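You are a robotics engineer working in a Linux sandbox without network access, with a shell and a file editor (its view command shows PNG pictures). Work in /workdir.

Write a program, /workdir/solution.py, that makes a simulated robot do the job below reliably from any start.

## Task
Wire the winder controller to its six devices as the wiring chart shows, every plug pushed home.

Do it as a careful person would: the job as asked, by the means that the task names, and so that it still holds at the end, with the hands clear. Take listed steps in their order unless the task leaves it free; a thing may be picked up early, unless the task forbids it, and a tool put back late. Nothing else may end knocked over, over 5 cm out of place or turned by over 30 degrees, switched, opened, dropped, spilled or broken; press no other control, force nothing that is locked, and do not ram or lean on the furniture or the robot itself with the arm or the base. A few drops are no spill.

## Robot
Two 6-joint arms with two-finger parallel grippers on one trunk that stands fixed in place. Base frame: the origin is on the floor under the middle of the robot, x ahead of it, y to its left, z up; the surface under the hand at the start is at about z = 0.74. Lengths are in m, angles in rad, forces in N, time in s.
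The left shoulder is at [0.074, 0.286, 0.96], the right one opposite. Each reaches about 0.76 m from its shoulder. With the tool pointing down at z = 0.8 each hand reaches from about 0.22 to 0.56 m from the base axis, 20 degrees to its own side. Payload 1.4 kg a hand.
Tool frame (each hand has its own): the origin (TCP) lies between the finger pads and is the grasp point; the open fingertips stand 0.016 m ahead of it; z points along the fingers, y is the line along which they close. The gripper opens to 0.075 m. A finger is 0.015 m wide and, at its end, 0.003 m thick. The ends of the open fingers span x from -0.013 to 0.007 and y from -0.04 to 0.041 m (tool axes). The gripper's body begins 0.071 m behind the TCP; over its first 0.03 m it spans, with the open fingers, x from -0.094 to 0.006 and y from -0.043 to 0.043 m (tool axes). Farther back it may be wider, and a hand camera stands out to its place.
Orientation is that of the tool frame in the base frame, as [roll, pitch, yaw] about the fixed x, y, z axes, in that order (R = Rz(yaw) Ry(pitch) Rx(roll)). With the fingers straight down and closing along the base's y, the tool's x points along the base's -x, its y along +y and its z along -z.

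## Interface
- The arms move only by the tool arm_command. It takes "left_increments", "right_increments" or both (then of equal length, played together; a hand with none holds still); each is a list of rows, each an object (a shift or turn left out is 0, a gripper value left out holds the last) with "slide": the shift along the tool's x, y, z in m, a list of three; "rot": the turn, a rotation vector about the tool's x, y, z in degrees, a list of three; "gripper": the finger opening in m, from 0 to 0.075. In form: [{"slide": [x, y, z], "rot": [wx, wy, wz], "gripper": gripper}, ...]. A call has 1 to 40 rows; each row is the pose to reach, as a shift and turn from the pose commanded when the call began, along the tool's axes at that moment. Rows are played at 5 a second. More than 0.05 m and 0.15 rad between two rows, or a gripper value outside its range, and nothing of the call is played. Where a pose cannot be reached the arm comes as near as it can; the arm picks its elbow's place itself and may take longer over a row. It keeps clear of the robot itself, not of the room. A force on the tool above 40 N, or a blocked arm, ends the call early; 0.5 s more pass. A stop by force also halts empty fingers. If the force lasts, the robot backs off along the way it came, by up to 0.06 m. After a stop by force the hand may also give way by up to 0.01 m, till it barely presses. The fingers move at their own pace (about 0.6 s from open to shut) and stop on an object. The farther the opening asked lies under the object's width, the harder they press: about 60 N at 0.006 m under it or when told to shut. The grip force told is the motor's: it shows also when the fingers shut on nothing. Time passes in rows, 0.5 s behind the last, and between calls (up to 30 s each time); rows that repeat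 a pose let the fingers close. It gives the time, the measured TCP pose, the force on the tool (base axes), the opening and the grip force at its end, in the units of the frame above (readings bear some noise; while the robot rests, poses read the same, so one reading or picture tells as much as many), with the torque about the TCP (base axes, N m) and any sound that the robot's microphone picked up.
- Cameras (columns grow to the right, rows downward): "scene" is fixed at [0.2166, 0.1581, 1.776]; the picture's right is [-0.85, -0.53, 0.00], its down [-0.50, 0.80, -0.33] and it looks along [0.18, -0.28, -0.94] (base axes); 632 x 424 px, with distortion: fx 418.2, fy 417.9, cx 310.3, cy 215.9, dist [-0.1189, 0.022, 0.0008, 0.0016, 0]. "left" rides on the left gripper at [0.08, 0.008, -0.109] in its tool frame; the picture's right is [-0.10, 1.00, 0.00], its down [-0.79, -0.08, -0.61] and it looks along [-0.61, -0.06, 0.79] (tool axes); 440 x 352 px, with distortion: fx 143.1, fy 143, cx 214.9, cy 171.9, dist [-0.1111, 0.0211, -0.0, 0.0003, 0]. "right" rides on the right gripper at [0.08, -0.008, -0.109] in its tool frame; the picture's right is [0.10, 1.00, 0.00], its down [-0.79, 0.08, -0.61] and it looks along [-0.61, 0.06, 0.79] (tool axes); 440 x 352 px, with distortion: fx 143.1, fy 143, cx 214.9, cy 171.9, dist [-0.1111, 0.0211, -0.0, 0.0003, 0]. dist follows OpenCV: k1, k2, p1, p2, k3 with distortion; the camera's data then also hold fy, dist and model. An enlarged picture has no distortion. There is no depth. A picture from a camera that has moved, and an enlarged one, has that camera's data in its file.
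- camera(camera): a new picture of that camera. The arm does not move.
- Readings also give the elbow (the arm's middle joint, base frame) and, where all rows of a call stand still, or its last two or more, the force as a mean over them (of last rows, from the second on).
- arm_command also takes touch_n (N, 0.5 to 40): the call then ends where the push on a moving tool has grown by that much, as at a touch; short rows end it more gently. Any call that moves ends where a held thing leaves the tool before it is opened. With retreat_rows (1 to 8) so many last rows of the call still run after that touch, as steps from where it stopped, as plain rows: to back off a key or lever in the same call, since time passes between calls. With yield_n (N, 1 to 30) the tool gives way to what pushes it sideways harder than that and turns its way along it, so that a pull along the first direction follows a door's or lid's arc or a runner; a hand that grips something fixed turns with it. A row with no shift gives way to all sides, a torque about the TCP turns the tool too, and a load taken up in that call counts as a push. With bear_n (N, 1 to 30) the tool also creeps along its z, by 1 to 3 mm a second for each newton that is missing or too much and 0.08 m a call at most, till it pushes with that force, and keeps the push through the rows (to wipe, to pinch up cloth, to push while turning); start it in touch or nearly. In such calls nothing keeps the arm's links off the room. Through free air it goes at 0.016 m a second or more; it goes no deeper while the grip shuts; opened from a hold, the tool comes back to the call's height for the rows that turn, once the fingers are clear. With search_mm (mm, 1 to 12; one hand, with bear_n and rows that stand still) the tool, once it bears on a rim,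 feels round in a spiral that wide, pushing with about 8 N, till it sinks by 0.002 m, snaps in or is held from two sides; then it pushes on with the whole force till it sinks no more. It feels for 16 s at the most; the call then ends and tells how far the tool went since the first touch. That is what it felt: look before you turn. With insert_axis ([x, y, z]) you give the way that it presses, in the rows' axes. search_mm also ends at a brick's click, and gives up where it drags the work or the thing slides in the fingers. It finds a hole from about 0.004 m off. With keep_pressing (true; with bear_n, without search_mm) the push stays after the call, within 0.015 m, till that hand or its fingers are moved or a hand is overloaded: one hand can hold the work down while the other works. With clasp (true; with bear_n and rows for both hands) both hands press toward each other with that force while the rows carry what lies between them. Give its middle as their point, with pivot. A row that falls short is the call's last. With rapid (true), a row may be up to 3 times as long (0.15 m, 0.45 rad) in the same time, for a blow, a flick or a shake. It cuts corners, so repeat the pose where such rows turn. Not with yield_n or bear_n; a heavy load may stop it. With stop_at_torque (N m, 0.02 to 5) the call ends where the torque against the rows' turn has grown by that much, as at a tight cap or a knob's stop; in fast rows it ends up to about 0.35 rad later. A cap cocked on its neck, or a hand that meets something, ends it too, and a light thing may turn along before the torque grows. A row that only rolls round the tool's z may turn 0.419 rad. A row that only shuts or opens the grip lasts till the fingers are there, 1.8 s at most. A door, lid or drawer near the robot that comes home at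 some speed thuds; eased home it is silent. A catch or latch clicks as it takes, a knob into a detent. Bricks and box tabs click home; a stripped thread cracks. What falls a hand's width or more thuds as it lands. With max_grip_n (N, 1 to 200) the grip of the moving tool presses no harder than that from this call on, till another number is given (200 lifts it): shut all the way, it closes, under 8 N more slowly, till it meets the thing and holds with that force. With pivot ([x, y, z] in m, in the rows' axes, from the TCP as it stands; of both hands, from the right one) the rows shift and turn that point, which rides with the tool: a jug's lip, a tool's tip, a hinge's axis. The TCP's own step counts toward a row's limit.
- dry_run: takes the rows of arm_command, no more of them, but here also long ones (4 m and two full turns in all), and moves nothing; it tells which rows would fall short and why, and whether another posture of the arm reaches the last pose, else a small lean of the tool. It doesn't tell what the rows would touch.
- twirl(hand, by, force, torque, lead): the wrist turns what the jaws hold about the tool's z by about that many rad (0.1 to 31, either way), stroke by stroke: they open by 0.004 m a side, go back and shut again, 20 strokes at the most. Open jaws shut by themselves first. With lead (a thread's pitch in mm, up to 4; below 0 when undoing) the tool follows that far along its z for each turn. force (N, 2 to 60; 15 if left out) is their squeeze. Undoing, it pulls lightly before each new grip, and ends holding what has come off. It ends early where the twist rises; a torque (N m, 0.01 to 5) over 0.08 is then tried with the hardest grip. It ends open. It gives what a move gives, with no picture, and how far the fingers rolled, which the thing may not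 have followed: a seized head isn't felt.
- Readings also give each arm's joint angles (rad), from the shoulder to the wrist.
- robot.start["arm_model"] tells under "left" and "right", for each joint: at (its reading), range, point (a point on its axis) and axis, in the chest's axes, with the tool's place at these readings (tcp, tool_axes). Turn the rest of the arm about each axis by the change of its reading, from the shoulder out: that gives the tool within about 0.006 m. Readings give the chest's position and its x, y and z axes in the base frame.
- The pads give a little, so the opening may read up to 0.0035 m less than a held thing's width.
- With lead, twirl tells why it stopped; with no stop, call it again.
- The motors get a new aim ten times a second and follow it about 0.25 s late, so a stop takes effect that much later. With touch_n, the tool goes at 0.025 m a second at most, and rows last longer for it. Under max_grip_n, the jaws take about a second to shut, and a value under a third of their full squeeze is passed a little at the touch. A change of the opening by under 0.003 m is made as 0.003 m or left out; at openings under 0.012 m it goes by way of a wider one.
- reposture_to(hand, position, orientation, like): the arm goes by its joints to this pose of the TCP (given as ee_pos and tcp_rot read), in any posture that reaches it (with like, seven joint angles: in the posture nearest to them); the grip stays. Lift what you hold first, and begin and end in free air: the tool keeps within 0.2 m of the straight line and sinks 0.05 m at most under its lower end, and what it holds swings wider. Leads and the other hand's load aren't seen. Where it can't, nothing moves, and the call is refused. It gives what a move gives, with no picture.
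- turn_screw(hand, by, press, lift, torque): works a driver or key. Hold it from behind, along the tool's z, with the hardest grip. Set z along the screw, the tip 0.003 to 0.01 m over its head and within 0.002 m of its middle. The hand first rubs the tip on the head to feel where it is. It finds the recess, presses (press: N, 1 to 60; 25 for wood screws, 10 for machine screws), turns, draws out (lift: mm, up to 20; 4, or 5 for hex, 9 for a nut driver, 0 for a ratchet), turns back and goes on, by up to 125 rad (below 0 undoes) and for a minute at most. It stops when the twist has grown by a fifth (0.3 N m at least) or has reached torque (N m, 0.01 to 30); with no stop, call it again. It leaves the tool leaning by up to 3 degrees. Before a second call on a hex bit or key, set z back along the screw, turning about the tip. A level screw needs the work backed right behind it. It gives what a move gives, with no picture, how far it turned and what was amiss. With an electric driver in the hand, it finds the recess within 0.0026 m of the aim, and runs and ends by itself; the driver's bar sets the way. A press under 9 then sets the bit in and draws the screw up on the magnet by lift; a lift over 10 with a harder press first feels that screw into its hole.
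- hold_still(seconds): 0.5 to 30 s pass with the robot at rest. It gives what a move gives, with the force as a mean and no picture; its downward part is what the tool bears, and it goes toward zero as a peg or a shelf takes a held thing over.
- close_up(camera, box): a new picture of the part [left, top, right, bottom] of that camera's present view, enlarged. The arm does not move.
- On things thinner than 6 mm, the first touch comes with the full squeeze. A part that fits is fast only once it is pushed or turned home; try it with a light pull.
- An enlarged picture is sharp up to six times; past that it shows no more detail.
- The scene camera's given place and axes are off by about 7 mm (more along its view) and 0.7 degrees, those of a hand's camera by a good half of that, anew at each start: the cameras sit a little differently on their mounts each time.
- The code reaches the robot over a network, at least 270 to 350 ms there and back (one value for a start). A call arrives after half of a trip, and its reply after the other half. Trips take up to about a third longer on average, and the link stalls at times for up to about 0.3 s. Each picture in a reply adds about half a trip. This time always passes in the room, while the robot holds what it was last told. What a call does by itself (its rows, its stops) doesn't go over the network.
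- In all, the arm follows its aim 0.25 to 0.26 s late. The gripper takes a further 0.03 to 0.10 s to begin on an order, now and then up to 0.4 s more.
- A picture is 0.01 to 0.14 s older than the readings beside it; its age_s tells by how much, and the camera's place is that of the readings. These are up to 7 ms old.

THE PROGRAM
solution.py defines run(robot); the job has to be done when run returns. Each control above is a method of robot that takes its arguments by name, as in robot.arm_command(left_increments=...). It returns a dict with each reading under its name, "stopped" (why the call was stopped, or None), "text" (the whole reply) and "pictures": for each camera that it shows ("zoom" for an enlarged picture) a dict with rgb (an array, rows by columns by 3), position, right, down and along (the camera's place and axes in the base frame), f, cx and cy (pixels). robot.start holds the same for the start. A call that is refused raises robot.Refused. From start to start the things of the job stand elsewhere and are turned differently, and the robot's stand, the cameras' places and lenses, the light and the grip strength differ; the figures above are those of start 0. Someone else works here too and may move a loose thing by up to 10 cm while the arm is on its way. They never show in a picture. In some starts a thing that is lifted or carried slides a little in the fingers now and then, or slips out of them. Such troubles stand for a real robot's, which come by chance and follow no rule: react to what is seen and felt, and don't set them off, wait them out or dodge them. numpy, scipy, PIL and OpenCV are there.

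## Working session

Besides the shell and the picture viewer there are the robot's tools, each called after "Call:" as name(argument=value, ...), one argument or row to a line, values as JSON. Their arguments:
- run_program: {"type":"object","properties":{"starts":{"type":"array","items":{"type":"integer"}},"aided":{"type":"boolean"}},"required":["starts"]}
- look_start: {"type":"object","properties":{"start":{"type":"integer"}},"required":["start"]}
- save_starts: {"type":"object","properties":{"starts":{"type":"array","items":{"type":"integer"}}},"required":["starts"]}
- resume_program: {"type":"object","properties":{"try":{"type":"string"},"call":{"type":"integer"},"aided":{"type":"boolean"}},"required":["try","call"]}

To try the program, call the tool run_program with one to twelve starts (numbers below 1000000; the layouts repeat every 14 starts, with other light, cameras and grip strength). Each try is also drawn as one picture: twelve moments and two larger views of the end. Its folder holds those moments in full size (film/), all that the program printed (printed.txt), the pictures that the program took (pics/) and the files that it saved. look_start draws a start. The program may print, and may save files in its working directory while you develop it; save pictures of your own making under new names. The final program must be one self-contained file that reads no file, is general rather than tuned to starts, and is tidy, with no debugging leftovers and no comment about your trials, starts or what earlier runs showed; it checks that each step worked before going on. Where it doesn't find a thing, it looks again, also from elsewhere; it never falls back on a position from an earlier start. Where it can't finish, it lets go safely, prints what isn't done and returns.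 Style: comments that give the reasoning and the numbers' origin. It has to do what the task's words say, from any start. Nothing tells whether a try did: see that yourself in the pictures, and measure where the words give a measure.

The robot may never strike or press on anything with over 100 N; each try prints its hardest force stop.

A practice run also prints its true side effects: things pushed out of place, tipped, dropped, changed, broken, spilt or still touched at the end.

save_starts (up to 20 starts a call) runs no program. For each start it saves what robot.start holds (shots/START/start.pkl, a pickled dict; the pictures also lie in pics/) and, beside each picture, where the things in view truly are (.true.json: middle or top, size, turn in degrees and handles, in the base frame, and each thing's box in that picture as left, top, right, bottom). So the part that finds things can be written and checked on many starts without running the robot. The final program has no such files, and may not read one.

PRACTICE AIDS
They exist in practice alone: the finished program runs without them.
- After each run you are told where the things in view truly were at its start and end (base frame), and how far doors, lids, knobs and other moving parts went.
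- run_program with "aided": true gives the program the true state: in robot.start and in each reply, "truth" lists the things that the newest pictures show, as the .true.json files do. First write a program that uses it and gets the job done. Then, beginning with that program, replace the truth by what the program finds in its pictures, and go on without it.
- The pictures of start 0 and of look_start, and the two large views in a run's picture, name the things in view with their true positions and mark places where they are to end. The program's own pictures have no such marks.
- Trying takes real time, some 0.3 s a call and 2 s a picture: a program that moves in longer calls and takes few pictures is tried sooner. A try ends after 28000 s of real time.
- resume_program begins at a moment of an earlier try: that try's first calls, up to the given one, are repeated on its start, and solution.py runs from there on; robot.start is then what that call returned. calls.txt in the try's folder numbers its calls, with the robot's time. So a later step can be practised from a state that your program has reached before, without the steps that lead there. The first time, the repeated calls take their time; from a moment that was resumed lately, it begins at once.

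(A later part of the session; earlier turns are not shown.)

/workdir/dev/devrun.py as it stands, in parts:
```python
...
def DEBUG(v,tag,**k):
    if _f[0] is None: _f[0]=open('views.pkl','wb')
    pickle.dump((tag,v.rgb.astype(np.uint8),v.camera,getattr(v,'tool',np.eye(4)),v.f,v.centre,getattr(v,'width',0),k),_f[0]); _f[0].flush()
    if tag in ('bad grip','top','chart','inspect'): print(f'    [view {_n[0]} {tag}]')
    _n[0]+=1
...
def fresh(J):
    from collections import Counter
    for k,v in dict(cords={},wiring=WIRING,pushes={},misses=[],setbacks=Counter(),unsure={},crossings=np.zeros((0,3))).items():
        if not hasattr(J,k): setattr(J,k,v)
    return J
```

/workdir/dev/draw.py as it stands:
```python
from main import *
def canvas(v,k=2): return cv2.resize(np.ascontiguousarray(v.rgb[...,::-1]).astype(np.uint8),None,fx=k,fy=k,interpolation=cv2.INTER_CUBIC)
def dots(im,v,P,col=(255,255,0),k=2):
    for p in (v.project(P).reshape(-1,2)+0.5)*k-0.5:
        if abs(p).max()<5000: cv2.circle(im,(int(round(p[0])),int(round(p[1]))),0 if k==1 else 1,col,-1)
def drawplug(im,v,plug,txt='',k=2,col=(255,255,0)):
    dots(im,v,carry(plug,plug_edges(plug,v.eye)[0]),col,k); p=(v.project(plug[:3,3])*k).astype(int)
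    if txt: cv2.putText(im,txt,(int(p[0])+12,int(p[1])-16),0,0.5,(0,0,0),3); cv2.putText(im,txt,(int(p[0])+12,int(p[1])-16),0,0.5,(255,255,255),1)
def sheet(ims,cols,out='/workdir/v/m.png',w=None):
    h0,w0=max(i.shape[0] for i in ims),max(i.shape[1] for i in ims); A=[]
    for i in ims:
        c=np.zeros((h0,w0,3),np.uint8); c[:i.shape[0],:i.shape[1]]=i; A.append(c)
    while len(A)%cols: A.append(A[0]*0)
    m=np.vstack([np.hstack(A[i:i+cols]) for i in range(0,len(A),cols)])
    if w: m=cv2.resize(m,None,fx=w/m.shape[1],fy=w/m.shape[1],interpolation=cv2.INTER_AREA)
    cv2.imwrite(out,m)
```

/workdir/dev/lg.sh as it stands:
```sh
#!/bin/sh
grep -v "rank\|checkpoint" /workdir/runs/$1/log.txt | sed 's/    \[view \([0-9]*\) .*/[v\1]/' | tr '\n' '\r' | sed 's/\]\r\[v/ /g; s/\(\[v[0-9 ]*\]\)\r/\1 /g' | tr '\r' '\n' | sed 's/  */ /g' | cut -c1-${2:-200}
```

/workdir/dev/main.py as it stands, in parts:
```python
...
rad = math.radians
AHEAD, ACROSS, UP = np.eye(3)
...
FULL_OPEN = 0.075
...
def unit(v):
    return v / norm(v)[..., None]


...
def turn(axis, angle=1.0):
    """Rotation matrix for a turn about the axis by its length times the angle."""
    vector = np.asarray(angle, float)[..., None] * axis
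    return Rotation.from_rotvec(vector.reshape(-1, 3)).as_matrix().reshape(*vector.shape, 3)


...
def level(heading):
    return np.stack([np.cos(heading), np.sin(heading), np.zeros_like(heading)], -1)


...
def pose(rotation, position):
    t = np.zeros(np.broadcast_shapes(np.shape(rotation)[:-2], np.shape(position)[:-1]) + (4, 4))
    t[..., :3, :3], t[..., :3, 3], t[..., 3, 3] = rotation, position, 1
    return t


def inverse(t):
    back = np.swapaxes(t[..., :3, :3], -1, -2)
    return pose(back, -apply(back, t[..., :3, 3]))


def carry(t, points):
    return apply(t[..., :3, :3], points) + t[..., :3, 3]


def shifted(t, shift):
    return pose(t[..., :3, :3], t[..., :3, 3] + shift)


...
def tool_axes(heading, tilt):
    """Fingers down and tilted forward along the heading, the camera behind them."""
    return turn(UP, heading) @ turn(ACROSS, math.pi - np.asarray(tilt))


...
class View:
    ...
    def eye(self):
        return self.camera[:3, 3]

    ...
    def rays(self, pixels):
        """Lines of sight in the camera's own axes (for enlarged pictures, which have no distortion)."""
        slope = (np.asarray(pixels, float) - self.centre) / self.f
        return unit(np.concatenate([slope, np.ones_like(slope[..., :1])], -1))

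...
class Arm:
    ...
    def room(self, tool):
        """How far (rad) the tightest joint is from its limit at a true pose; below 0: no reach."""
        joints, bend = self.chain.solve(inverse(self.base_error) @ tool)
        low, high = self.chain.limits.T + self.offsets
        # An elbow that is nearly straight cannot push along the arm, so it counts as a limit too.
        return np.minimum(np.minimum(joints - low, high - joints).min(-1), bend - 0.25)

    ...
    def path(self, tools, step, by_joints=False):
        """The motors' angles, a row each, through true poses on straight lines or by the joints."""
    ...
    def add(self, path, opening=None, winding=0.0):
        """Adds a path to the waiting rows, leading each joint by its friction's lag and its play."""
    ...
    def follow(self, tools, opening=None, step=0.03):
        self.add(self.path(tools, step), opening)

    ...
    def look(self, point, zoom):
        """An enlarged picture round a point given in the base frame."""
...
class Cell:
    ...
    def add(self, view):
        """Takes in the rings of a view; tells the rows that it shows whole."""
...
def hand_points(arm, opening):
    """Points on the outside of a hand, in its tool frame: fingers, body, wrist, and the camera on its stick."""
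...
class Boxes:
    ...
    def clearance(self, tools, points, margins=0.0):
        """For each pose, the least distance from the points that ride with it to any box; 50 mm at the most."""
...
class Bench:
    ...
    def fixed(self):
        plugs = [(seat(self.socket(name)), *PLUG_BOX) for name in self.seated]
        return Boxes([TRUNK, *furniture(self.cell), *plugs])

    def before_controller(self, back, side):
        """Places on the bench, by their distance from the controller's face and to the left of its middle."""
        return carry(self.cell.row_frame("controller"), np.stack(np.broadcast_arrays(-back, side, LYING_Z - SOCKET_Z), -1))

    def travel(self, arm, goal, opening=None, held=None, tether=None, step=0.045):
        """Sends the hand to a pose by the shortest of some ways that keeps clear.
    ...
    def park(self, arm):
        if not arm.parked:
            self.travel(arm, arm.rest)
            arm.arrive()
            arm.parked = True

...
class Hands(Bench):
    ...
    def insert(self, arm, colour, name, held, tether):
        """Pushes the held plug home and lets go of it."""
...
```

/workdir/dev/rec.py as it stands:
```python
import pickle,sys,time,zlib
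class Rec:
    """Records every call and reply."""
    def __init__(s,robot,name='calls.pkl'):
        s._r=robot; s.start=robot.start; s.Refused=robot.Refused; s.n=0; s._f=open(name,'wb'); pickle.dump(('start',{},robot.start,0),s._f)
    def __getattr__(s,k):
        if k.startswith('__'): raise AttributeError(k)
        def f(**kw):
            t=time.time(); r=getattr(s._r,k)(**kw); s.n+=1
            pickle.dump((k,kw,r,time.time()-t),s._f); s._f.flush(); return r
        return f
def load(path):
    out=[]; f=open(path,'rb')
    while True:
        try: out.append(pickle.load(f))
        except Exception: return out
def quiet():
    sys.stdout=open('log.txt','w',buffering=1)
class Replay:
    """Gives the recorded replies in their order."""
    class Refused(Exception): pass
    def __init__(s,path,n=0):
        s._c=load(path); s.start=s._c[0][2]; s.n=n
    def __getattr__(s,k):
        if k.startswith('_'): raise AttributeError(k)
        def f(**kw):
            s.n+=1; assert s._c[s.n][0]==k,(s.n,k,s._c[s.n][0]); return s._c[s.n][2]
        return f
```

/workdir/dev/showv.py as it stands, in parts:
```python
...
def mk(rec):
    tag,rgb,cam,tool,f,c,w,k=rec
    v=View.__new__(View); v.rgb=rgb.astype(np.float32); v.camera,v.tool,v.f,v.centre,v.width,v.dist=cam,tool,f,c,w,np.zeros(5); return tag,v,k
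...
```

View /workdir/runs/024_start24/film.png

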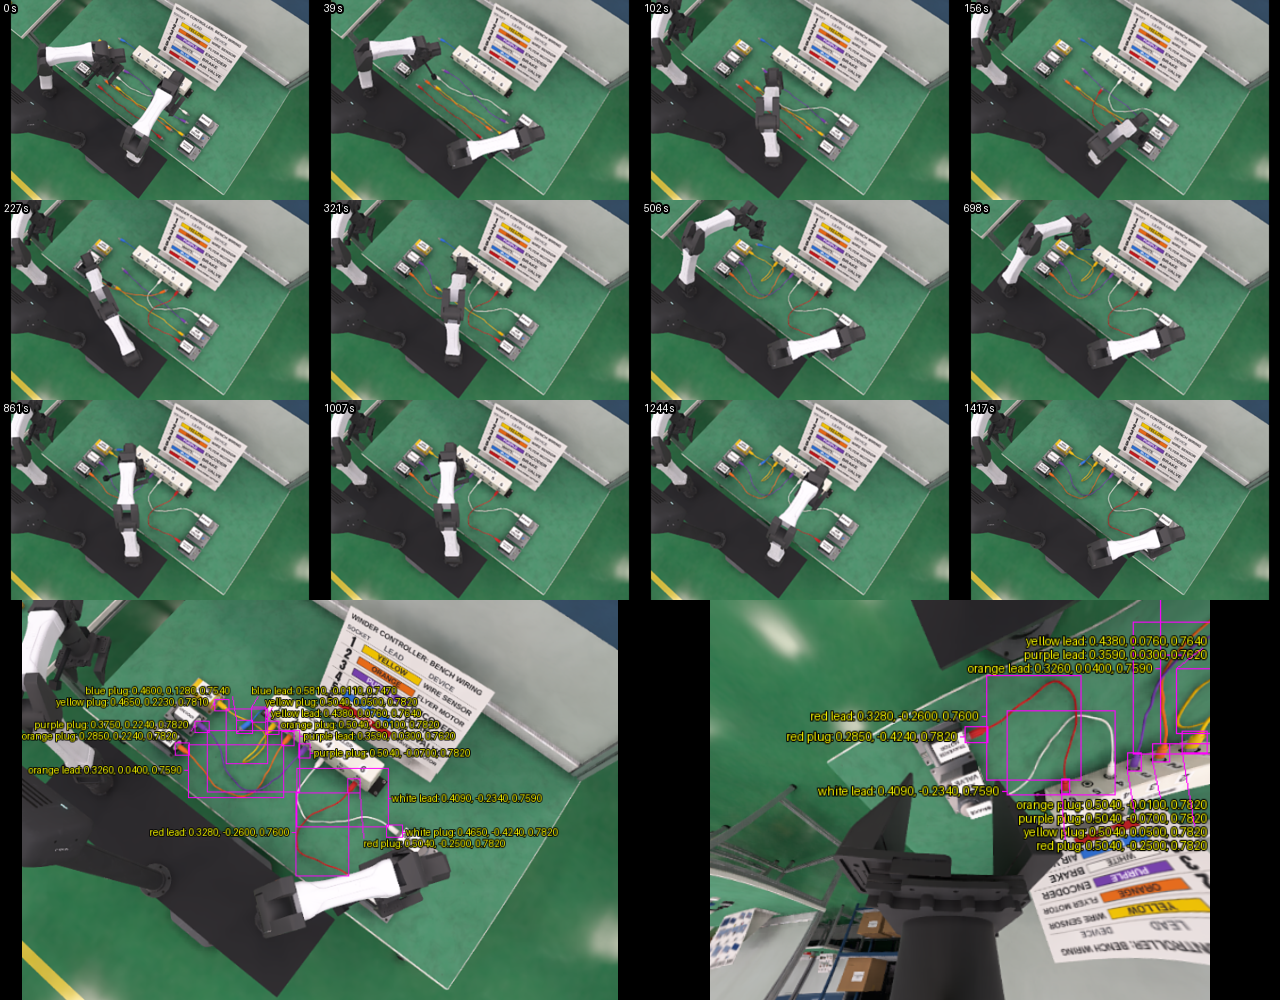

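```bash
cd /workdir && dev/lg.sh 024_start17 | awk '!/^ (plug|down|in hand|socket|before|other)/' | cut -c1-170 | head -120; python3 dev/showv.py runs/024_start24/views.pkl 2 0,43,46,58
```

```text
survey: misfit 0.53 {'controller': [0.512, -0.053, -0.004, 0.005], 'right': [0.366, -0.394, -1.576, -0.011], 'left': [0.368, 0.287, 1.571, -0.015]}
[v0] chart ['yellow', 'orange', 'purple', 'white', 'blue', 'red'] [0.86 0.92 0.83 0.88 0.84 0.83] 1.0
[v1 2] Connection white right cost 2.8 [29. 0. 0.] False ('right', 0) [ 0.451 -0.223] -83 spot [0.337 0.0272 0.7483] t 63.9
 drive 24: tip [12.4 -0.8 0.5] rot [-0.4 -0.9 -0.3] F [-3.2 -4.9 -1.7] snap 
[v5 6] Connection white right cost 0.5 [35. 0. 0.] False ('controller', 3) [ 0.36 -0.017] 26 spot None t 109.7
 drive 24: tip [11.7 0.5 0.2] rot [ 1.3 0.1 -0.2] F [-2.4 -2.3 -0.9] snap 
[v9 10] Connection orange right cost 4.5 [35. 0. 0.] False ('left', 0) [0.325 0.237] 88 spot [ 0.4263 -0.1531 0.7483] t 137.5
 drive 24: tip [15.8 0.4 0.5] rot [-0.1 -1.2 0.3] F [-3. 0. -1.3] snap 
[v13 14] Connection orange right cost 2.5 [35. 8. 0.] False ('controller', 1) [ 0.452 -0.146] -41 spot None t 176.1
 drive 24: tip [14.2 -1.4 -0.5] rot [ 0.9 0.9 -0.3] F [-4.9 -4. -0.7] snap 
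[v17 18] Connection purple right cost 8.5 [ 40. 0. -12.] False ('left', 1) [0.43 0.109] 116 spot [ 0.4262 -0.1731 0.7483] t 204.7
 drive 24: tip [3.7 4.6 1.7] rot [ 0.9 1.5 -0.1] F [ 5.6 -6.1 1.1] 
 drive 29: tip [3.4 6.2 3.4] rot [0.9 1.3 0.3] F [-3.3 0.6 -0.2] 
 pull 2: tip [-6.4 -1.1 -4.5] rot [ 0.4 1.6 -0.8] F [-11.2 7.8 0.3] 
 drive 24: tip [3.6 5.2 6.7] rot [ 0.9 1.6 -0. ] F [-2.9 0.7 -0.2] 
 drive 29: tip [3.1 6.5 7.4] rot [0.6 0.8 0.5] F [-4.8 1.2 -0.2] 
 pull 2: tip [-5.3 -1.1 0.7] rot [ 0.1 0.7 -0.9] F [-10.5 7.1 1. ] 
 drive 24: tip [ 3.8 -0.8 2.9] rot [ 0.2 0.8 -0.3] F [-6.9 1.3 1.8] 
 drive 29: tip [3.8 0.3 2.8] rot [0.2 0.9 0. ] F [-11. 3.2 0.1] 
 pull 2: tip [-3.9 -3. -2.4] rot [-0.1 0.8 -0.8] F [-11.6 6.6 1.2] 
 drive 24: tip [3.4 2.8 4.6] rot [0.6 0.9 0.3] F [-11.9 4. 2.2] 
 drive 29: tip [3. 3.5 4.2] rot [0.4 0.9 0.2] F [-8.5 3.6 -0.1] 
 pull 2: tip [-7.6 -4.1 -5.5] rot [ 0.1 1.5 -0.9] F [-11.2 7.2 0.7] 
Trouble: the purple plug did not go home
[v24 25] Connection yellow right cost 11.5 [35. 0. 0.] False ('controller', 0) [ 0.397 -0.333] -81 spot [ 0.276 -0.2325 0.7483] t 304.4
 drive 24: tip [15.1 -1.6 -0.5] rot [ 0.6 1.4 -0.4] F [-1.2 -0.5 -0.2] snap 
[v28 29] Connection yellow left cost 2.4 [29. 0. 0.] False ('left', 2) [ 0.306 -0.17 ] -53 spot None t 340.9
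 drive 24: tip [16.2 0.9 0.6] rot [-0.3 -0.3 0.5] F [ 0.5 0.1 -3. ] snap 
[v32 33] Connection blue left cost 14.3 [ 35. 8. -12.] False ('controller', 4) [0.532 0.284] 79 spot [0.3375 0.1672 0.7483] t 377.5
 drive 24: tip [15.9 10.7 2.5] rot [ 1.5 -1. 1.2] F [ 1.1 -2.5 -0.1] 
 drive 29: tip [18.2 9.8 2.6] rot [ 1.5 -0.7 1.4] F [-9.7 10.6 0.9] 
 drive 33: tip [18.5 10.2 7.4] rot [ 0.6 -0.8 1.6] F [ 0.7 -1.2 -0.4] 
[v36 37 38] inspect {('controller', 4): []}
[v39 40] Connection blue right cost 6.1 [35. 8. 0.] False ('right', 1) [ 0.458 -0.172] -61 spot [0.3221 0.0673 0.7483] t 436.0
Trouble: the right hand was stopped on its way: stopped in row 8 (right hand): the arm was blocked; the commanded pose is now the measured one
[v43 44] Connection red right cost 5.8 [29. 0. 0.] False ('right', 2) [ 0.301 -0.31 ] -79 spot [0.3221 0.0673 0.7483] t 472.7
 drive 24: tip [11. 0.5 0.7] rot [-0.7 -0.6 -0.4] F [ 0.3 -5. 2.2] snap 
[v47 48] Relaying red right cost 5.8 [0. 0. 0.] False [ 0.2827 -0.0278] False 0.096 landing [ 0.2917 -0.0526] [0. 1.] t 513.5
 lay [ 0.271 -0.039 0.846] 2.0
[v50 51] Connection red right cost 3.0 [40. 15. 0.] False ('controller', 5) [0.222 0.047] 148 spot None t 533.8
 drive 24: tip [10.8 0.5 0.2] rot [-0. 0.8 -0.1] F [-4.8 -1.2 0. ] snap 
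[v54 55] Connection purple left cost 5.7 [29. 0. 0.] False ('left', 1) [0.392 0.21 ] 61 spot [ 0.3963 -0.153 0.7483] t 568.1
 drive 24: tip [ 5.3 -2. 0.7] rot [-0.4 1.3 0.3] F [-4.3 -1.2 -0.6] 
 drive 29: tip [ 5.3 -2.8 1.2] rot [-0.9 0.9 0.4] F [-4.2 -3.5 -1.2] 
 pull 2: tip [-5.5 -3.9 -0.4] rot [-0.7 2.1 0.4] F [1.2 5.9 0.4] 
 drive 24: tip [4.5 1.9 1. ] rot [-0.6 1.4 1.4] F [-3.5 -0.9 -0.3] 
 drive 29: tip [15.4 -0.1 1.1] rot [-0.9 -0.4 0.3] F [-2.7 -5.6 -2.6] snap 
[v59 60] Relaying purple left cost 6.3 [0. 0. 0.] False [ 0.2638 -0.0536] False 0.096 landing [ 0.3667 -0.0329] [-0. -1.] t 633.2
[v62 63] Relaying purple left cost 5.9 [0. 0. 0.] False [ 0.3456 -0.0327] False 0.076 landing [0.3373 0.1272] [-0. -1.] t 653.5
[v65 66] Trouble: no lead can be taken as it lies
[v67 68] Trouble: no lead can be taken as it lies
[v69 70] Trouble: no lead can be taken as it lies
[v71 72] Trouble: no lead can be taken as it lies
[v73 74] Trouble: no lead can be taken as it lies
[v75 76] Trouble: no lead can be taken as it lies
[v77 78] Trouble: no lead can be taken as it lies
[v79 80] Trouble: no lead can be taken as it lies
[v81 82] Trouble: no lead can be taken as it lies
[v83 84] Trouble: no lead can be taken as it lies
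[v85 86] Trouble: no lead can be taken as it lies
[v87 88] Trouble: no lead can be taken as it lies
[v89 90] Trouble: no lead can be taken as it lies
[v91 92] Trouble: no lead can be taken as it lies
[v93 94] Trouble: no lead can be taken as it lies
[v95 96] Trouble: no lead can be taken as it lies
[v97 98] Trouble: no lead can be taken as it lies
[v99 100] Trouble: no lead can be taken as it lies
[v101 102] Trouble: no lead can be taken as it lies
[v103 104] Trouble: no lead can be taken as it lies
[v105 106] Trouble: no lead can be taken as it lies
[v107 108] Trouble: no lead can be taken as it lies
[v109 110] Trouble: no lead can be taken as it lies
[v111 112] Trouble: no lead can be taken as it lies
[v113 114] Trouble: no lead can be taken as it lies
[v115 116] Trouble: no lead can be taken as it lies
[v117 118] Trouble: no lead can be taken as it lies
[v119 120] Trouble: no lead can be taken as it lies
[v121 122] Trouble: no lead can be taken as it lies
the purple plug is not known to be home in controller socket 3; the blue plug is not known to be home in controller socket 5; the blue plug is not known to be home in rig
wiring right
```

View /workdir/v/m.png

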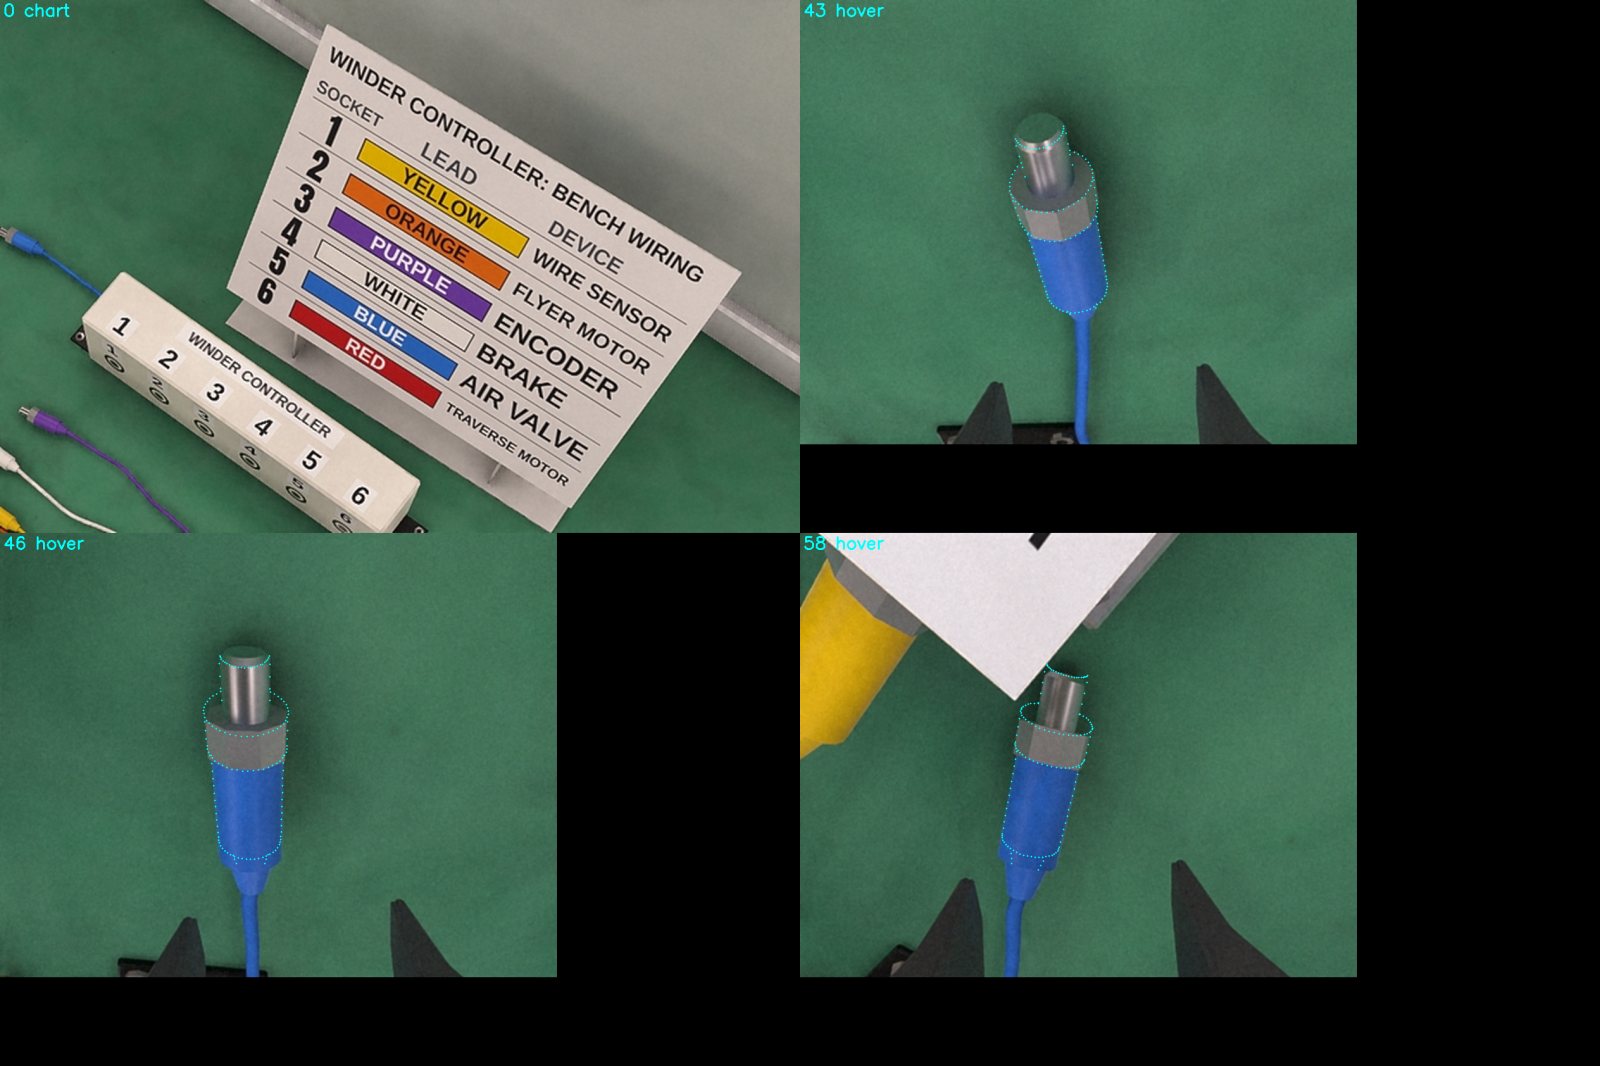

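```bash
cd /workdir && python3 - <<'EOF'
import sys; sys.path.insert(0,'/workdir/dev')
from devrun import *
C=rec.load('/workdir/runs/024_start24/calls.pkl')
for i,(k,kw,r,dt) in enumerate(C):
    if r.get('stopped'):
        j=i-1
        r0=C[j][2]; T0=pose(Rotation.from_euler('xyz',r0['left_tcp_rot']).as_matrix(),r0['left_ee_pos'])
        n=int(r['stopped'].split('row ')[1].split()[0])
        row=kw['left_increments'][n-1]; T=T0@pose(turn(np.radians(row['rot'])),row['slide'])
        print(i,r['time'],'from',r0['left_ee_pos'],'at',r['left_ee_pos'],r['left_tcp_rot'],'aim',np.round(T[:3,3],3),'F',r['left_wrist_force'],r['left_torque'],r['left_gripper_width'],r.get('heard'))
print(C[[i for i,c in enumerate(C) if c[2].get('stopped')][0]][2]['text'][-700:])
EOF
cat shots/10/pics/000_scene.true.json | python3 -c "
import json,sys
for t in json.load(sys.stdin)['things'] if 0 else json.load(open('/workdir/shots/10/pics/000_scene.true.json')): print(t)" | cut -c1-260 | head -40
```

```text
182 453.0 from [0.5862, 0.2243, 0.7603] at [0.544, 0.1742, 0.8467] [-3.103, 0.726, 2.068] aim [0.572 0.238 1.028] F [1.7, -4.2, -4.1] [0.12, -0.01, -0.01] 0.015 None
208 503.4 from [0.56, 0.2195, 0.7596] at [0.5419, 0.1716, 0.8506] [3.093, 0.724, 1.982] aim [0.556 0.219 1.046] F [2.9, -4.3, -4.0] [0.2, 0.01, -0.07] 0.015 None
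234 554.7 from [0.5451, 0.2178, 0.761] at [0.5368, 0.1755, 0.8435] [-3.067, 0.688, 2.096] aim [0.549 0.226 1.007] F [2.7, -2.5, -3.6] [0.15, 0.04, -0.03] 0.015 None
260 605.9 from [0.5412, 0.2109, 0.7623] at [0.5395, 0.1697, 0.8566] [-3.115, 0.636, 2.117] aim [0.547 0.222 1.03 ] F [1.4, -3.6, -4.9] [0.11, -0.01, -0.02] 0.0147 None
286 655.8 from [0.5318, 0.2083, 0.7657] at [0.528, 0.1629, 0.8499] [3.002, 0.636, 2.075] aim [0.545 0.205 1.018] F [2.1, -2.1, -4.9] [0.11, 0.03, 0.03] 0.0147 None
312 705.2 from [0.5221, 0.1985, 0.7633] at [0.5273, 0.1601, 0.8463] [3.084, 0.546, 2.204] aim [0.532 0.205 1.006] F [-1.1, -1.5, -5.6] [0.03, 0.01, -0.03] 0.0147 None
404 875.5 from [0.5146, 0.1959, 0.7691] at [0.5242, 0.1515, 0.8868] [2.96, 0.689, 2.341] aim [0.528 0.194 1.018] F [-1.3, 0.6, -2.3] [-0.09, -0.06, -0.01] 0.0 thud
771, 1.162]
right_ee_pos: [0.2574, -0.4537, 0.9989]
right_tcp_rot: [3.112, -0.03, 2.599]
right_wrist_force: [-0.9, 0.6, -0.6]
right_torque: [-0.02, 0.03, 0.01]
right_gripper_width: 0.075
right_gripper_force: 0.0
right_joint angles: [-0.66, 0.113, 0.0, 1.637, 1.424, 1.545, -0.117]
right_elbow: [0.0989, -0.3299, 1.2219]
left joints allow a turn about the tool's z of: [1.222, -2.967]
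chest position: [0.0001, -0.0001, 0.9601]
chest axes: [[1.0, 0.0, -0.0002], [0.0, 1.0, 0.0001], [0.0002, -0.0001, 1.0]]
stops so far: 1, the hardest at 40 N
stopped in row 9 (left hand): the force on the tool passed its limit at 40 N (the readings are from after the stop); the commanded pose is now the measured one
time_s
things
```

View /workdir/runs/024_start24/film/07_698s.png

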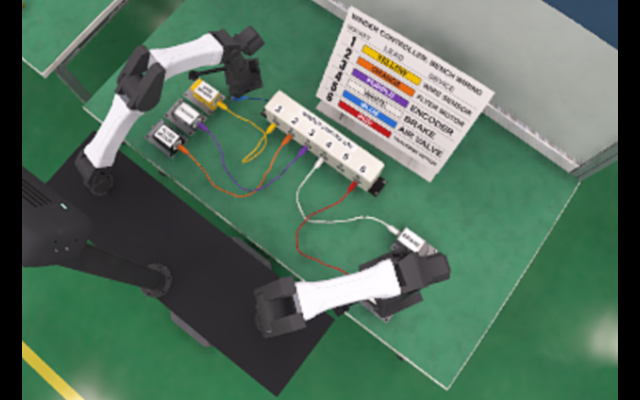

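```bash
cd /workdir && cat dev/exp.py; grep checkpoint runs/024_start24/log.txt | head -3; grep checkpoint runs/024_start17/log.txt | head -20; python3 -c "
import json
for t in json.load(open('/workdir/shots/10/pics/000_scene.true.json'))['things']: print(str(t)[:250])"
```

```text
from devrun import *
def setup(robot,run,ckf,call,off,name,viewi,side='right'):
    robot=rec.Rec(robot); rec.quiet()
    J=fresh(ck.load(f'/workdir/runs/{run}/{ckf}',robot)); robot.n=call
    C=rec.load(f'/workdir/runs/{run}/calls.pkl'); arm=getattr(J,side)
    prev=[c for c in C[1:call-off+1] if c[0]=='arm_command' and side+'_increments' in c[1]]
    rows=prev[-1][1][side+'_increments']; arm.note(prev[-1][2]); arm.waiting=[]
    P=[pose(turn(np.radians(x['rot'])),x['slide']) for x in rows]; base=arm.reading@inverse(P[-1]); Q=arm.chain.solve(np.array([base@p for p in P]))[0]
    arm.going=np.zeros(6)
    for d in np.diff(Q,axis=0): arm.going=np.clip(arm.going+d/0.01,-1,1)
    arm.take_bearings(); arm.parked=False
    V=rec.load(f'/workdir/runs/{run}/views.pkl')[viewi]; held=inverse(V[3])@V[7]['plug']; socket=V[7]['socket']
    return robot,J,arm,held,socket
class X:
    def __init__(s,robot,J,arm,held,socket,colour,row):
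        s.__dict__.update(locals())
    def at(s,depth,twist=0,pitch=0,yaw=0):
        r=turn(UP,rad(yaw))@turn(ACROSS,rad(pitch))@turn(AHEAD,rad(twist))
        return s.socket@pose(r,[depth/1000,0,0])@back_by(PIN_TIP)@inverse(s.held)
    def state(s,tag):
        arm=s.arm; P=inverse(s.socket)@arm.tool@s.held
        print(tag,"tip",np.round(carry(P,PIN_TIP*AHEAD)*1000,1),"rot",np.round(np.degrees(turn_vector(P[:3,:3])),1),"F",np.round(arm.force@s.socket[:3,:3],1),'M',np.round(np.array(arm.reply[arm.side+'_torque'])@s.socket[:3,:3],2),arm.heard,(arm.hitch or "")[:60],'t',arm.reply['time'])
    def press(s,rows,tag=''):
        arm=s.arm; path=arm.solve(np.array([s.at(r[0],*r[2:]) for r in rows]))
        arm.add(path,winding=arm.winding(path,s.held[:3,3],np.outer([r[1] for r in rows],s.socket[:3,0])))
        arm.play(); s.state(f'{tag} {rows[-1]}')
        return 'snap' in arm.heard
    def see(s,tag,take=True):
        arm=s.arm; keep=arm.command.copy()
        held,view=s.J.held_plug(arm,s.colour,s.held,s.socket[:3,3]); plug=view.tool@held
        seen,score=fit_socket(view,s.row,s.socket,finger_mask(view)|hull_mask(view,plug_solids(plug),1))
        print('   socket',np.round((inverse(s.socket)@seen)[:3,3]*1000,1),f'{score:.2f}','tip vs seen',np.round(carry(inverse(seen)@plug,PIN_TIP*AHEAD)*1000,1)); DEBUG(view,tag,plug=plug,socket=seen)
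        if take: s.held,s.socket=held,seen
        else: arm.command=keep
    def truth(s):
        r=s.robot.camera(camera='scene')
        print('      truth',[(t['centre'],t['yaw'],t['tilt']) for t in r.get('truth',[]) if t['name']==s.colour+' plug' and norm(np.array(t['centre'])-s.socket[:3,3])<0.06])
checkpoint s0 after call 28
checkpoint s1 after call 42
checkpoint s2 after call 54
checkpoint s0 after call 36
checkpoint s1 after call 50
checkpoint s2 after call 62
checkpoint s3 after call 75
checkpoint s4 after call 87
checkpoint s5 after call 122
checkpoint s6 after call 135
checkpoint s7 after call 148
checkpoint s8 after call 163
checkpoint s9 after call 170
checkpoint s10 after call 183
checkpoint s11 after call 196
checkpoint s12 after call 204
checkpoint s13 after call 216
checkpoint s14 after call 237
checkpoint s15 after call 245
checkpoint s16 after call 253
checkpoint s17 after call 271
checkpoint s18 after call 289
checkpoint s19 after call 307
{'name': 'orange lead', 'centre': [0.313, -0.107, 0.743], 'corners': [[0.312, -0.314, 0.748], [0.312, -0.314, 0.748], [0.313, 0.1, 0.748], [0.313, 0.1, 0.748]], 'top_z': 0.748, 'box': [242, 229, 356, 261]}
{'name': 'orange plug', 'centre': [0.313, 0.127, 0.748], 'size': [0.017, 0.017, 0.056], 'yaw': 0.0, 'tilt': 91, 'foot_top_z': [0.74, 0.757], 'box': [222, 222, 243, 231]}
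{'name': 'orange plug', 'centre': [0.312, -0.341, 0.748], 'size': [0.017, 0.017, 0.056], 'yaw': 180.0, 'tilt': 91, 'foot_top_z': [0.74, 0.757]}
{'name': 'purple lead', 'centre': [0.416, -0.151, 0.744], 'corners': [[0.395, -0.355, 0.748], [0.437, 0.054, 0.748], [0.437, 0.054, 0.748], [0.395, -0.355, 0.748]], 'top_z': 0.748, 'box': [271, 194, 407, 246]}
{'name': 'purple plug', 'centre': [0.432, 0.08, 0.748], 'size': [0.017, 0.017, 0.056], 'yaw': 11.0, 'tilt': 91, 'foot_top_z': [0.74, 0.757], 'box': [254, 190, 272, 197]}
{'name': 'purple plug', 'centre': [0.4, -0.382, 0.748], 'size': [0.017, 0.017, 0.056], 'yaw': -169.0, 'tilt': 91, 'foot_top_z': [0.74, 0.757], 'box': [407, 242, 428, 249]}
{'name': 'yellow lead', 'centre': [0.326, -0.182, 0.743], 'corners': [[0.33, -0.389, 0.748], [0.33, -0.389, 0.748], [0.322, 0.025, 0.748], [0.322, 0.025, 0.748]], 'top_z': 0.748, 'box': [268, 233, 357, 256]}
{'name': 'yellow plug', 'centre': [0.321, 0.052, 0.748], 'size': [0.017, 0.017, 0.056], 'yaw': 1.0, 'tilt': 91, 'foot_top_z': [0.74, 0.757], 'box': [249, 226, 268, 235]}
{'name': 'yellow plug', 'centre': [0.33, -0.416, 0.748], 'size': [0.017, 0.017, 0.056], 'yaw': -179.0, 'tilt': 91, 'foot_top_z': [0.74, 0.757], 'box': [414, 268, 435, 277]}
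{'name': 'red lead', 'centre': [0.252, -0.093, 0.743], 'corners': [[0.243, -0.299, 0.748], [0.243, -0.299, 0.748], [0.259, 0.114, 0.748], [0.259, 0.114, 0.748]], 'top_z': 0.748, 'box': [230, 245, 354, 285]}
{'name': 'red plug', 'centre': [0.26, 0.141, 0.748], 'size': [0.017, 0.017, 0.056], 'yaw': -2.0, 'tilt': 91, 'foot_top_z': [0.74, 0.757], 'box': [211, 238, 231, 248]}
{'name': 'red plug', 'centre': [0.242, -0.326, 0.748], 'size': [0.017, 0.017, 0.056], 'yaw': 178.0, 'tilt': 91, 'foot_top_z': [0.74, 0.757]}
{'name': 'blue lead', 'centre': [0.595, 0.0, 0.744], 'corners': [[0.605, -0.206, 0.748], [0.605, -0.206, 0.748], [0.586, 0.207, 0.749], [0.586, 0.207, 0.749]], 'top_z': 0.749}
{'name': 'blue plug', 'centre': [0.582, 0.234, 0.749], 'size': [0.017, 0.017, 0.056], 'yaw': 8.0, 'tilt': 90, 'foot_top_z': [0.738, 0.76]}
{'name': 'white lead', 'centre': [0.408, -0.133, 0.743], 'corners': [[0.445, -0.333, 0.748], [0.445, -0.333, 0.748], [0.372, 0.068, 0.748], [0.372, 0.068, 0.748]], 'top_z': 0.748, 'box': [259, 213, 403, 227]}
{'name': 'white plug', 'centre': [0.372, 0.095, 0.748], 'size': [0.017, 0.017, 0.056], 'yaw': 0.0, 'tilt': 91, 'foot_top_z': [0.74, 0.757], 'box': [245, 208, 259, 215]}
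```

```bash
cd /workdir && cat > solution.py <<'EOF'
import sys
sys.path.insert(0,'/workdir/dev')
from devrun import *
def run(robot):
    robot=rec.Rec(robot); rec.quiet()
    J=fresh(ck.load('/workdir/runs/024_start24/s0.ck',robot)); robot.n=28
    arm=J.right
    for side,head,sl in ((-0.12,0,0),(-0.15,90,15),(0.0,90,10),(0.1,60,10)):
        p=J.before_controller(-0.08,side)
        tool=None
        for d in (0.27,0.3,0.24):
            for s in (sl,sl+5,sl+10):
                way=rad(head); eye=p+d*(math.cos(rad(s))*UP-math.sin(rad(s))*level(way))
                for ahead in (12,0,-10,-20):
                    axes=tool_axes(way,rad(s-ahead)); t=pose(axes,eye-axes@arm.mount[:3,3])
                    if tool is None and arm.room(t)>0.03 and J.fixed().clearance(t,hand_points(arm,0.075))>0.01: tool=t; print(side,head,d,s,ahead)
        if tool is None: print('none',side,head); continue
        try:
            J.travel(arm,tool,FULL_OPEN); DEBUG(arm.look(p,2.5),'rear')
        except Trouble as e: print(e)
EOF
```

```text
(no output)
```

Call:
resume_program(
  try="024_start24",
  call=28,
)

```text
start 24: the program ran to its end; ended at 47 s after 0 calls; force stops 0; side effects: none; picture: runs/025_start24/film.png
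truly, at the start (base frame, m): orange lead middle [0.313, -0.107, 0.743]; orange plug middle [0.313, 0.127, 0.748], turned 0.0 degrees; orange plug middle [0.312, -0.341, 0.748], turned 180.0 degrees; purple lead middle [0.416, -0.151, 0.744]; purple plug middle [0.432, 0.08, 0.748], turned 11.0 degrees; purple plug middle [0.4, -0.382, 0.748], turned -169.0 degrees; yellow lead middle [0.326, -0.182, 0.743]; yellow plug middle [0.321, 0.052, 0.748], turned 1.0 degrees; yellow plug middle [0.33, -0.416, 0.748], turned -179.0 degrees; red lead middle [0.252, -0.093, 0.743]; red plug middle [0.26, 0.141, 0.748], turned -2.0 degrees; red plug middle [0.242, -0.326, 0.748], turned 178.0 degrees; blue lead middle [0.595, 0.0, 0.744]; blue plug middle [0.582, 0.234, 0.749], turned 8.0 degrees; white lead middle [0.408, -0.133, 0.743]; white plug middle [0.372, 0.095, 0.748], turned 0.0 degrees
truly, at the end (base frame, m): orange lead middle [0.313, -0.107, 0.743]; orange plug middle [0.313, 0.127, 0.748], turned 0.0 degrees; orange plug middle [0.312, -0.341, 0.748], turned 180.0 degrees; purple lead middle [0.416, -0.151, 0.744]; purple plug middle [0.432, 0.08, 0.748], turned 11.0 degrees; purple plug middle [0.4, -0.382, 0.748], turned -169.0 degrees; yellow lead middle [0.326, -0.182, 0.743]; yellow plug middle [0.321, 0.052, 0.748], turned 1.0 degrees; yellow plug middle [0.33, -0.416, 0.748], turned -179.0 degrees; red lead middle [0.252, -0.093, 0.743]; red plug middle [0.26, 0.141, 0.748], turned -2.0 degrees; red plug middle [0.242, -0.326, 0.748], turned 178.0 degrees; blue lead middle [0.595, 0.0, 0.744]; blue plug middle [0.582, 0.234, 0.749], turned 8.0 degrees; white lead middle [0.408, -0.133, 0.743]; white plug middle [0.372, 0.095, 0.748], turned 0.0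 degrees
```

```bash
cd /workdir && cat runs/025_start24/log.txt; sed -i 's/for d in (0.27,0.3,0.24):/for d in (0.27,0.3,0.24,0.34):/; s/for s in (sl,sl+5,sl+10):/for s in (sl,sl+5,sl+10,sl+15,sl+20):/; s/for ahead in (12,0,-10,-20):/for ahead in (12,0,-10,-20,-30):/' solution.py; cat > /tmp/t.py <<'EOF'
import sys
sys.path.insert(0,'/workdir/dev')
from devrun import *
J=fresh(ck.load('/workdir/runs/024_start24/s0.ck',None))
for arm in J.arms:
  for side in (-0.14,0,0.15):
    p=J.before_controller(-0.08,side); out=[]
    for head in (0,30,60,90,-30,-60,-90):
      for s in (0,10,20,30,45):
        for d in (0.25,0.3,0.35):
          for ahead in (20,12,0,-10,-20):
            way=rad(head); eye=p+d*(math.cos(rad(s))*UP-math.sin(rad(s))*level(way))
            axes=tool_axes(way,rad(s-ahead)); t=pose(axes,eye-axes@arm.mount[:3,3])
            if arm.room(t)>0.03 and eye[0]>0.583 and J.fixed().clearance(t,hand_points(arm,0.075))>0.005: out.append((head,s,d,ahead))
    print(arm.side,side,out[:12])
EOF
python3 /tmp/t.py
```

```text
none -0.12 0
none -0.15 90
none 0.0 90
none 0.1 60
left -0.14 []
left 0 []
left 0.15 []
right -0.14 []
right 0 []
right 0.15 []
```

```bash
cd /workdir && cat > /tmp/t.py <<'EOF'
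import sys
sys.path.insert(0,'/workdir/dev')
from devrun import *
from showv import mk
J=fresh(ck.load('/workdir/runs/023_start15/s0.ck',None))
V=rec.load('/workdir/runs/023_start15/views.pkl')
# chart corners by triangulation from two hand views (pixel guesses from the sheet)
def ray(v,px): return v.camera[:3,:3]@v.rays(px)
a,b=mk(V[1])[1],mk(V[4])[1]; k=440/557
for pa,pb in (((26,128),(67,108)),((448,158),(430,243)),((124,416),(68,410))):
    da,db=ray(a,np.array(pa)*k),ray(b,np.array(pb)*k)
    t=np.linalg.lstsq(np.column_stack([da,-db]),b.eye-a.eye,rcond=None)[0]; print(a.eye+t[0]*da,b.eye+t[1]*db)
J=fresh(ck.load('/workdir/runs/024_start24/s0.ck',None))
for arm in J.arms:
  for side in (-0.14,0,0.15):
    p=J.before_controller(-0.08,side); out=[]
    for head in (0,30,60,90,-30,-60,-90):
      for s in (0,10,20,30,45):
        for d in (0.25,0.3,0.35):
          for ahead in (20,12,0,-10,-20):
            way=rad(head); eye=p+d*(math.cos(rad(s))*UP-math.sin(rad(s))*level(way))
            axes=tool_axes(way,rad(s-ahead)); t=pose(axes,eye-axes@arm.mount[:3,3])
            if arm.room(t)>0.03 and eye[0]>0.575 and t[2,3]>0.87: out.append((head,s,d,ahead,np.round(t[:3,3],2).tolist()))
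    print(arm.side,side,out[:8])
EOF
python3 /tmp/t.py
```

```text
[ 0.6095 -0.3043  0.8378] [ 0.6112 -0.3011  0.837 ]
[0.7433 0.0814 0.8268] [0.7412 0.0886 0.829 ]
[ 0.7708 -0.3631  1.0864] [ 0.7729 -0.3597  1.0854]
left -0.14 []
left 0 []
left 0.15 []
right -0.14 []
right 0 []
right 0.15 []
```

```bash
cd /workdir && cat > solution.py <<'EOF'
import sys
sys.path.insert(0,'/workdir/dev')
from devrun import *
def poses(J,arm,p):
    rng=np.random.default_rng(0); n=60000
    R=turn(UP,rng.uniform(-2,2,n))@turn(AHEAD,rng.uniform(-0.9,0.9,n))@turn(ACROSS,math.pi-rng.uniform(-0.5,1.2,n))
    T=pose(R,np.c_[rng.uniform(0.52,0.62,n),p[1]+rng.uniform(-0.2,0.2,n),rng.uniform(0.87,0.98,n)])
    cam=T@arm.mount; loc=carry(inverse(cam),p); ang=np.arccos(unit(loc)[:,2])
    ok=(arm.room(T)>0.05)&(ang<0.9)&(loc[:,1]<0.3*loc[:,2])
    T,cam=T[ok],cam[ok]; H=carry(T[:,None],hand_points(arm,0.075)); ok=(H[...,0].max(1)<0.66)&(H[...,2].min(1)>0.855)
    T,cam=T[ok],cam[ok]; sc=(cam[:,0,3]-0.586)/(cam[:,2,3]-0.837)
    print(len(T),sc.max(),T[sc.argmax()][:3,3],cam[sc.argmax()][:3,3]); return T[sc.argmax()]
def run(robot):
    robot=rec.Rec(robot); rec.quiet()
    J=fresh(ck.load('/workdir/runs/024_start24/s0.ck',robot)); robot.n=28
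    for arm,side in ((J.right,-0.13),(J.right,0.0),(J.left,0.17)):
        p=J.before_controller(-0.08,side); t=poses(J,arm,p)
        J.park(J.arms[arm is J.left])
        up=shifted(t,[-0.08,0,0.03])
        arm.add(arm.path([up],0.04,True)); arm.follow([t]); DEBUG(arm.look(p,2),'rear'); arm.follow([up])
if __name__=='__main__':
    J=fresh(ck.load('/workdir/runs/024_start24/s0.ck',None))
    for arm,side in ((J.right,-0.13),(J.right,0.0),(J.left,0.17)): poses(J,arm,J.before_controller(-0.08,side))
EOF
python3 solution.py
```

```text
10413 0.6082164318202143 [ 0.6058 -0.2747  0.8974] [ 0.6188 -0.4099  0.8909]
8546 0.8527657454543318 [ 0.6158 -0.2303  0.8923] [ 0.6283 -0.3656  0.8866]
8653 0.9126566255566665 [0.601  0.1143 0.9002] [0.6328 0.2462 0.8883]
```

Call:
resume_program(
  try="024_start24",
  call=28,
)

```text
start 24: the program ran to its end; ended at 70 s after 7 calls; force stops 0; side effects: none; picture: runs/026_start24/film.png
truly, at the start (base frame, m): orange lead middle [0.313, -0.107, 0.743]; orange plug middle [0.313, 0.127, 0.748], turned 0.0 degrees; orange plug middle [0.312, -0.341, 0.748], turned 180.0 degrees; purple lead middle [0.416, -0.151, 0.744]; purple plug middle [0.432, 0.08, 0.748], turned 11.0 degrees; purple plug middle [0.4, -0.382, 0.748], turned -169.0 degrees; yellow lead middle [0.326, -0.182, 0.743]; yellow plug middle [0.321, 0.052, 0.748], turned 1.0 degrees; yellow plug middle [0.33, -0.416, 0.748], turned -179.0 degrees; red lead middle [0.252, -0.093, 0.743]; red plug middle [0.26, 0.141, 0.748], turned -2.0 degrees; red plug middle [0.242, -0.326, 0.748], turned 178.0 degrees; blue lead middle [0.595, 0.0, 0.744]; blue plug middle [0.582, 0.234, 0.749], turned 8.0 degrees; white lead middle [0.408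, -0.133, 0.743]; white plug middle [0.372, 0.095, 0.748], turned 0.0 degrees
truly, at the end (base frame, m): orange lead middle [0.313, -0.107, 0.743]; orange plug middle [0.313, 0.127, 0.748], turned 0.0 degrees; orange plug middle [0.312, -0.341, 0.748], turned 180.0 degrees; purple lead middle [0.416, -0.151, 0.744]; purple plug middle [0.432, 0.08, 0.748], turned 11.0 degrees; purple plug middle [0.4, -0.382, 0.748], turned -169.0 degrees; yellow lead middle [0.326, -0.182, 0.743]; yellow plug middle [0.321, 0.052, 0.748], turned 1.0 degrees; yellow plug middle [0.33, -0.416, 0.748], turned -179.0 degrees; red lead middle [0.252, -0.093, 0.743]; red plug middle [0.26, 0.141, 0.748], turned -2.0 degrees; red plug middle [0.242, -0.326, 0.748], turned 178.0 degrees; blue lead middle [0.595, 0.0, 0.744]; blue plug middle [0.582, 0.234, 0.749], turned 8.0 degrees; blue plug middle [0.607, -0.233, 0.748], turned -176.0 degrees; white lead middle [0.408, -0.133, 0.743]
```

```bash
cd /workdir && python3 dev/showv.py runs/026_start24/views.pkl 2 0:3
```

```text
(no output)
```

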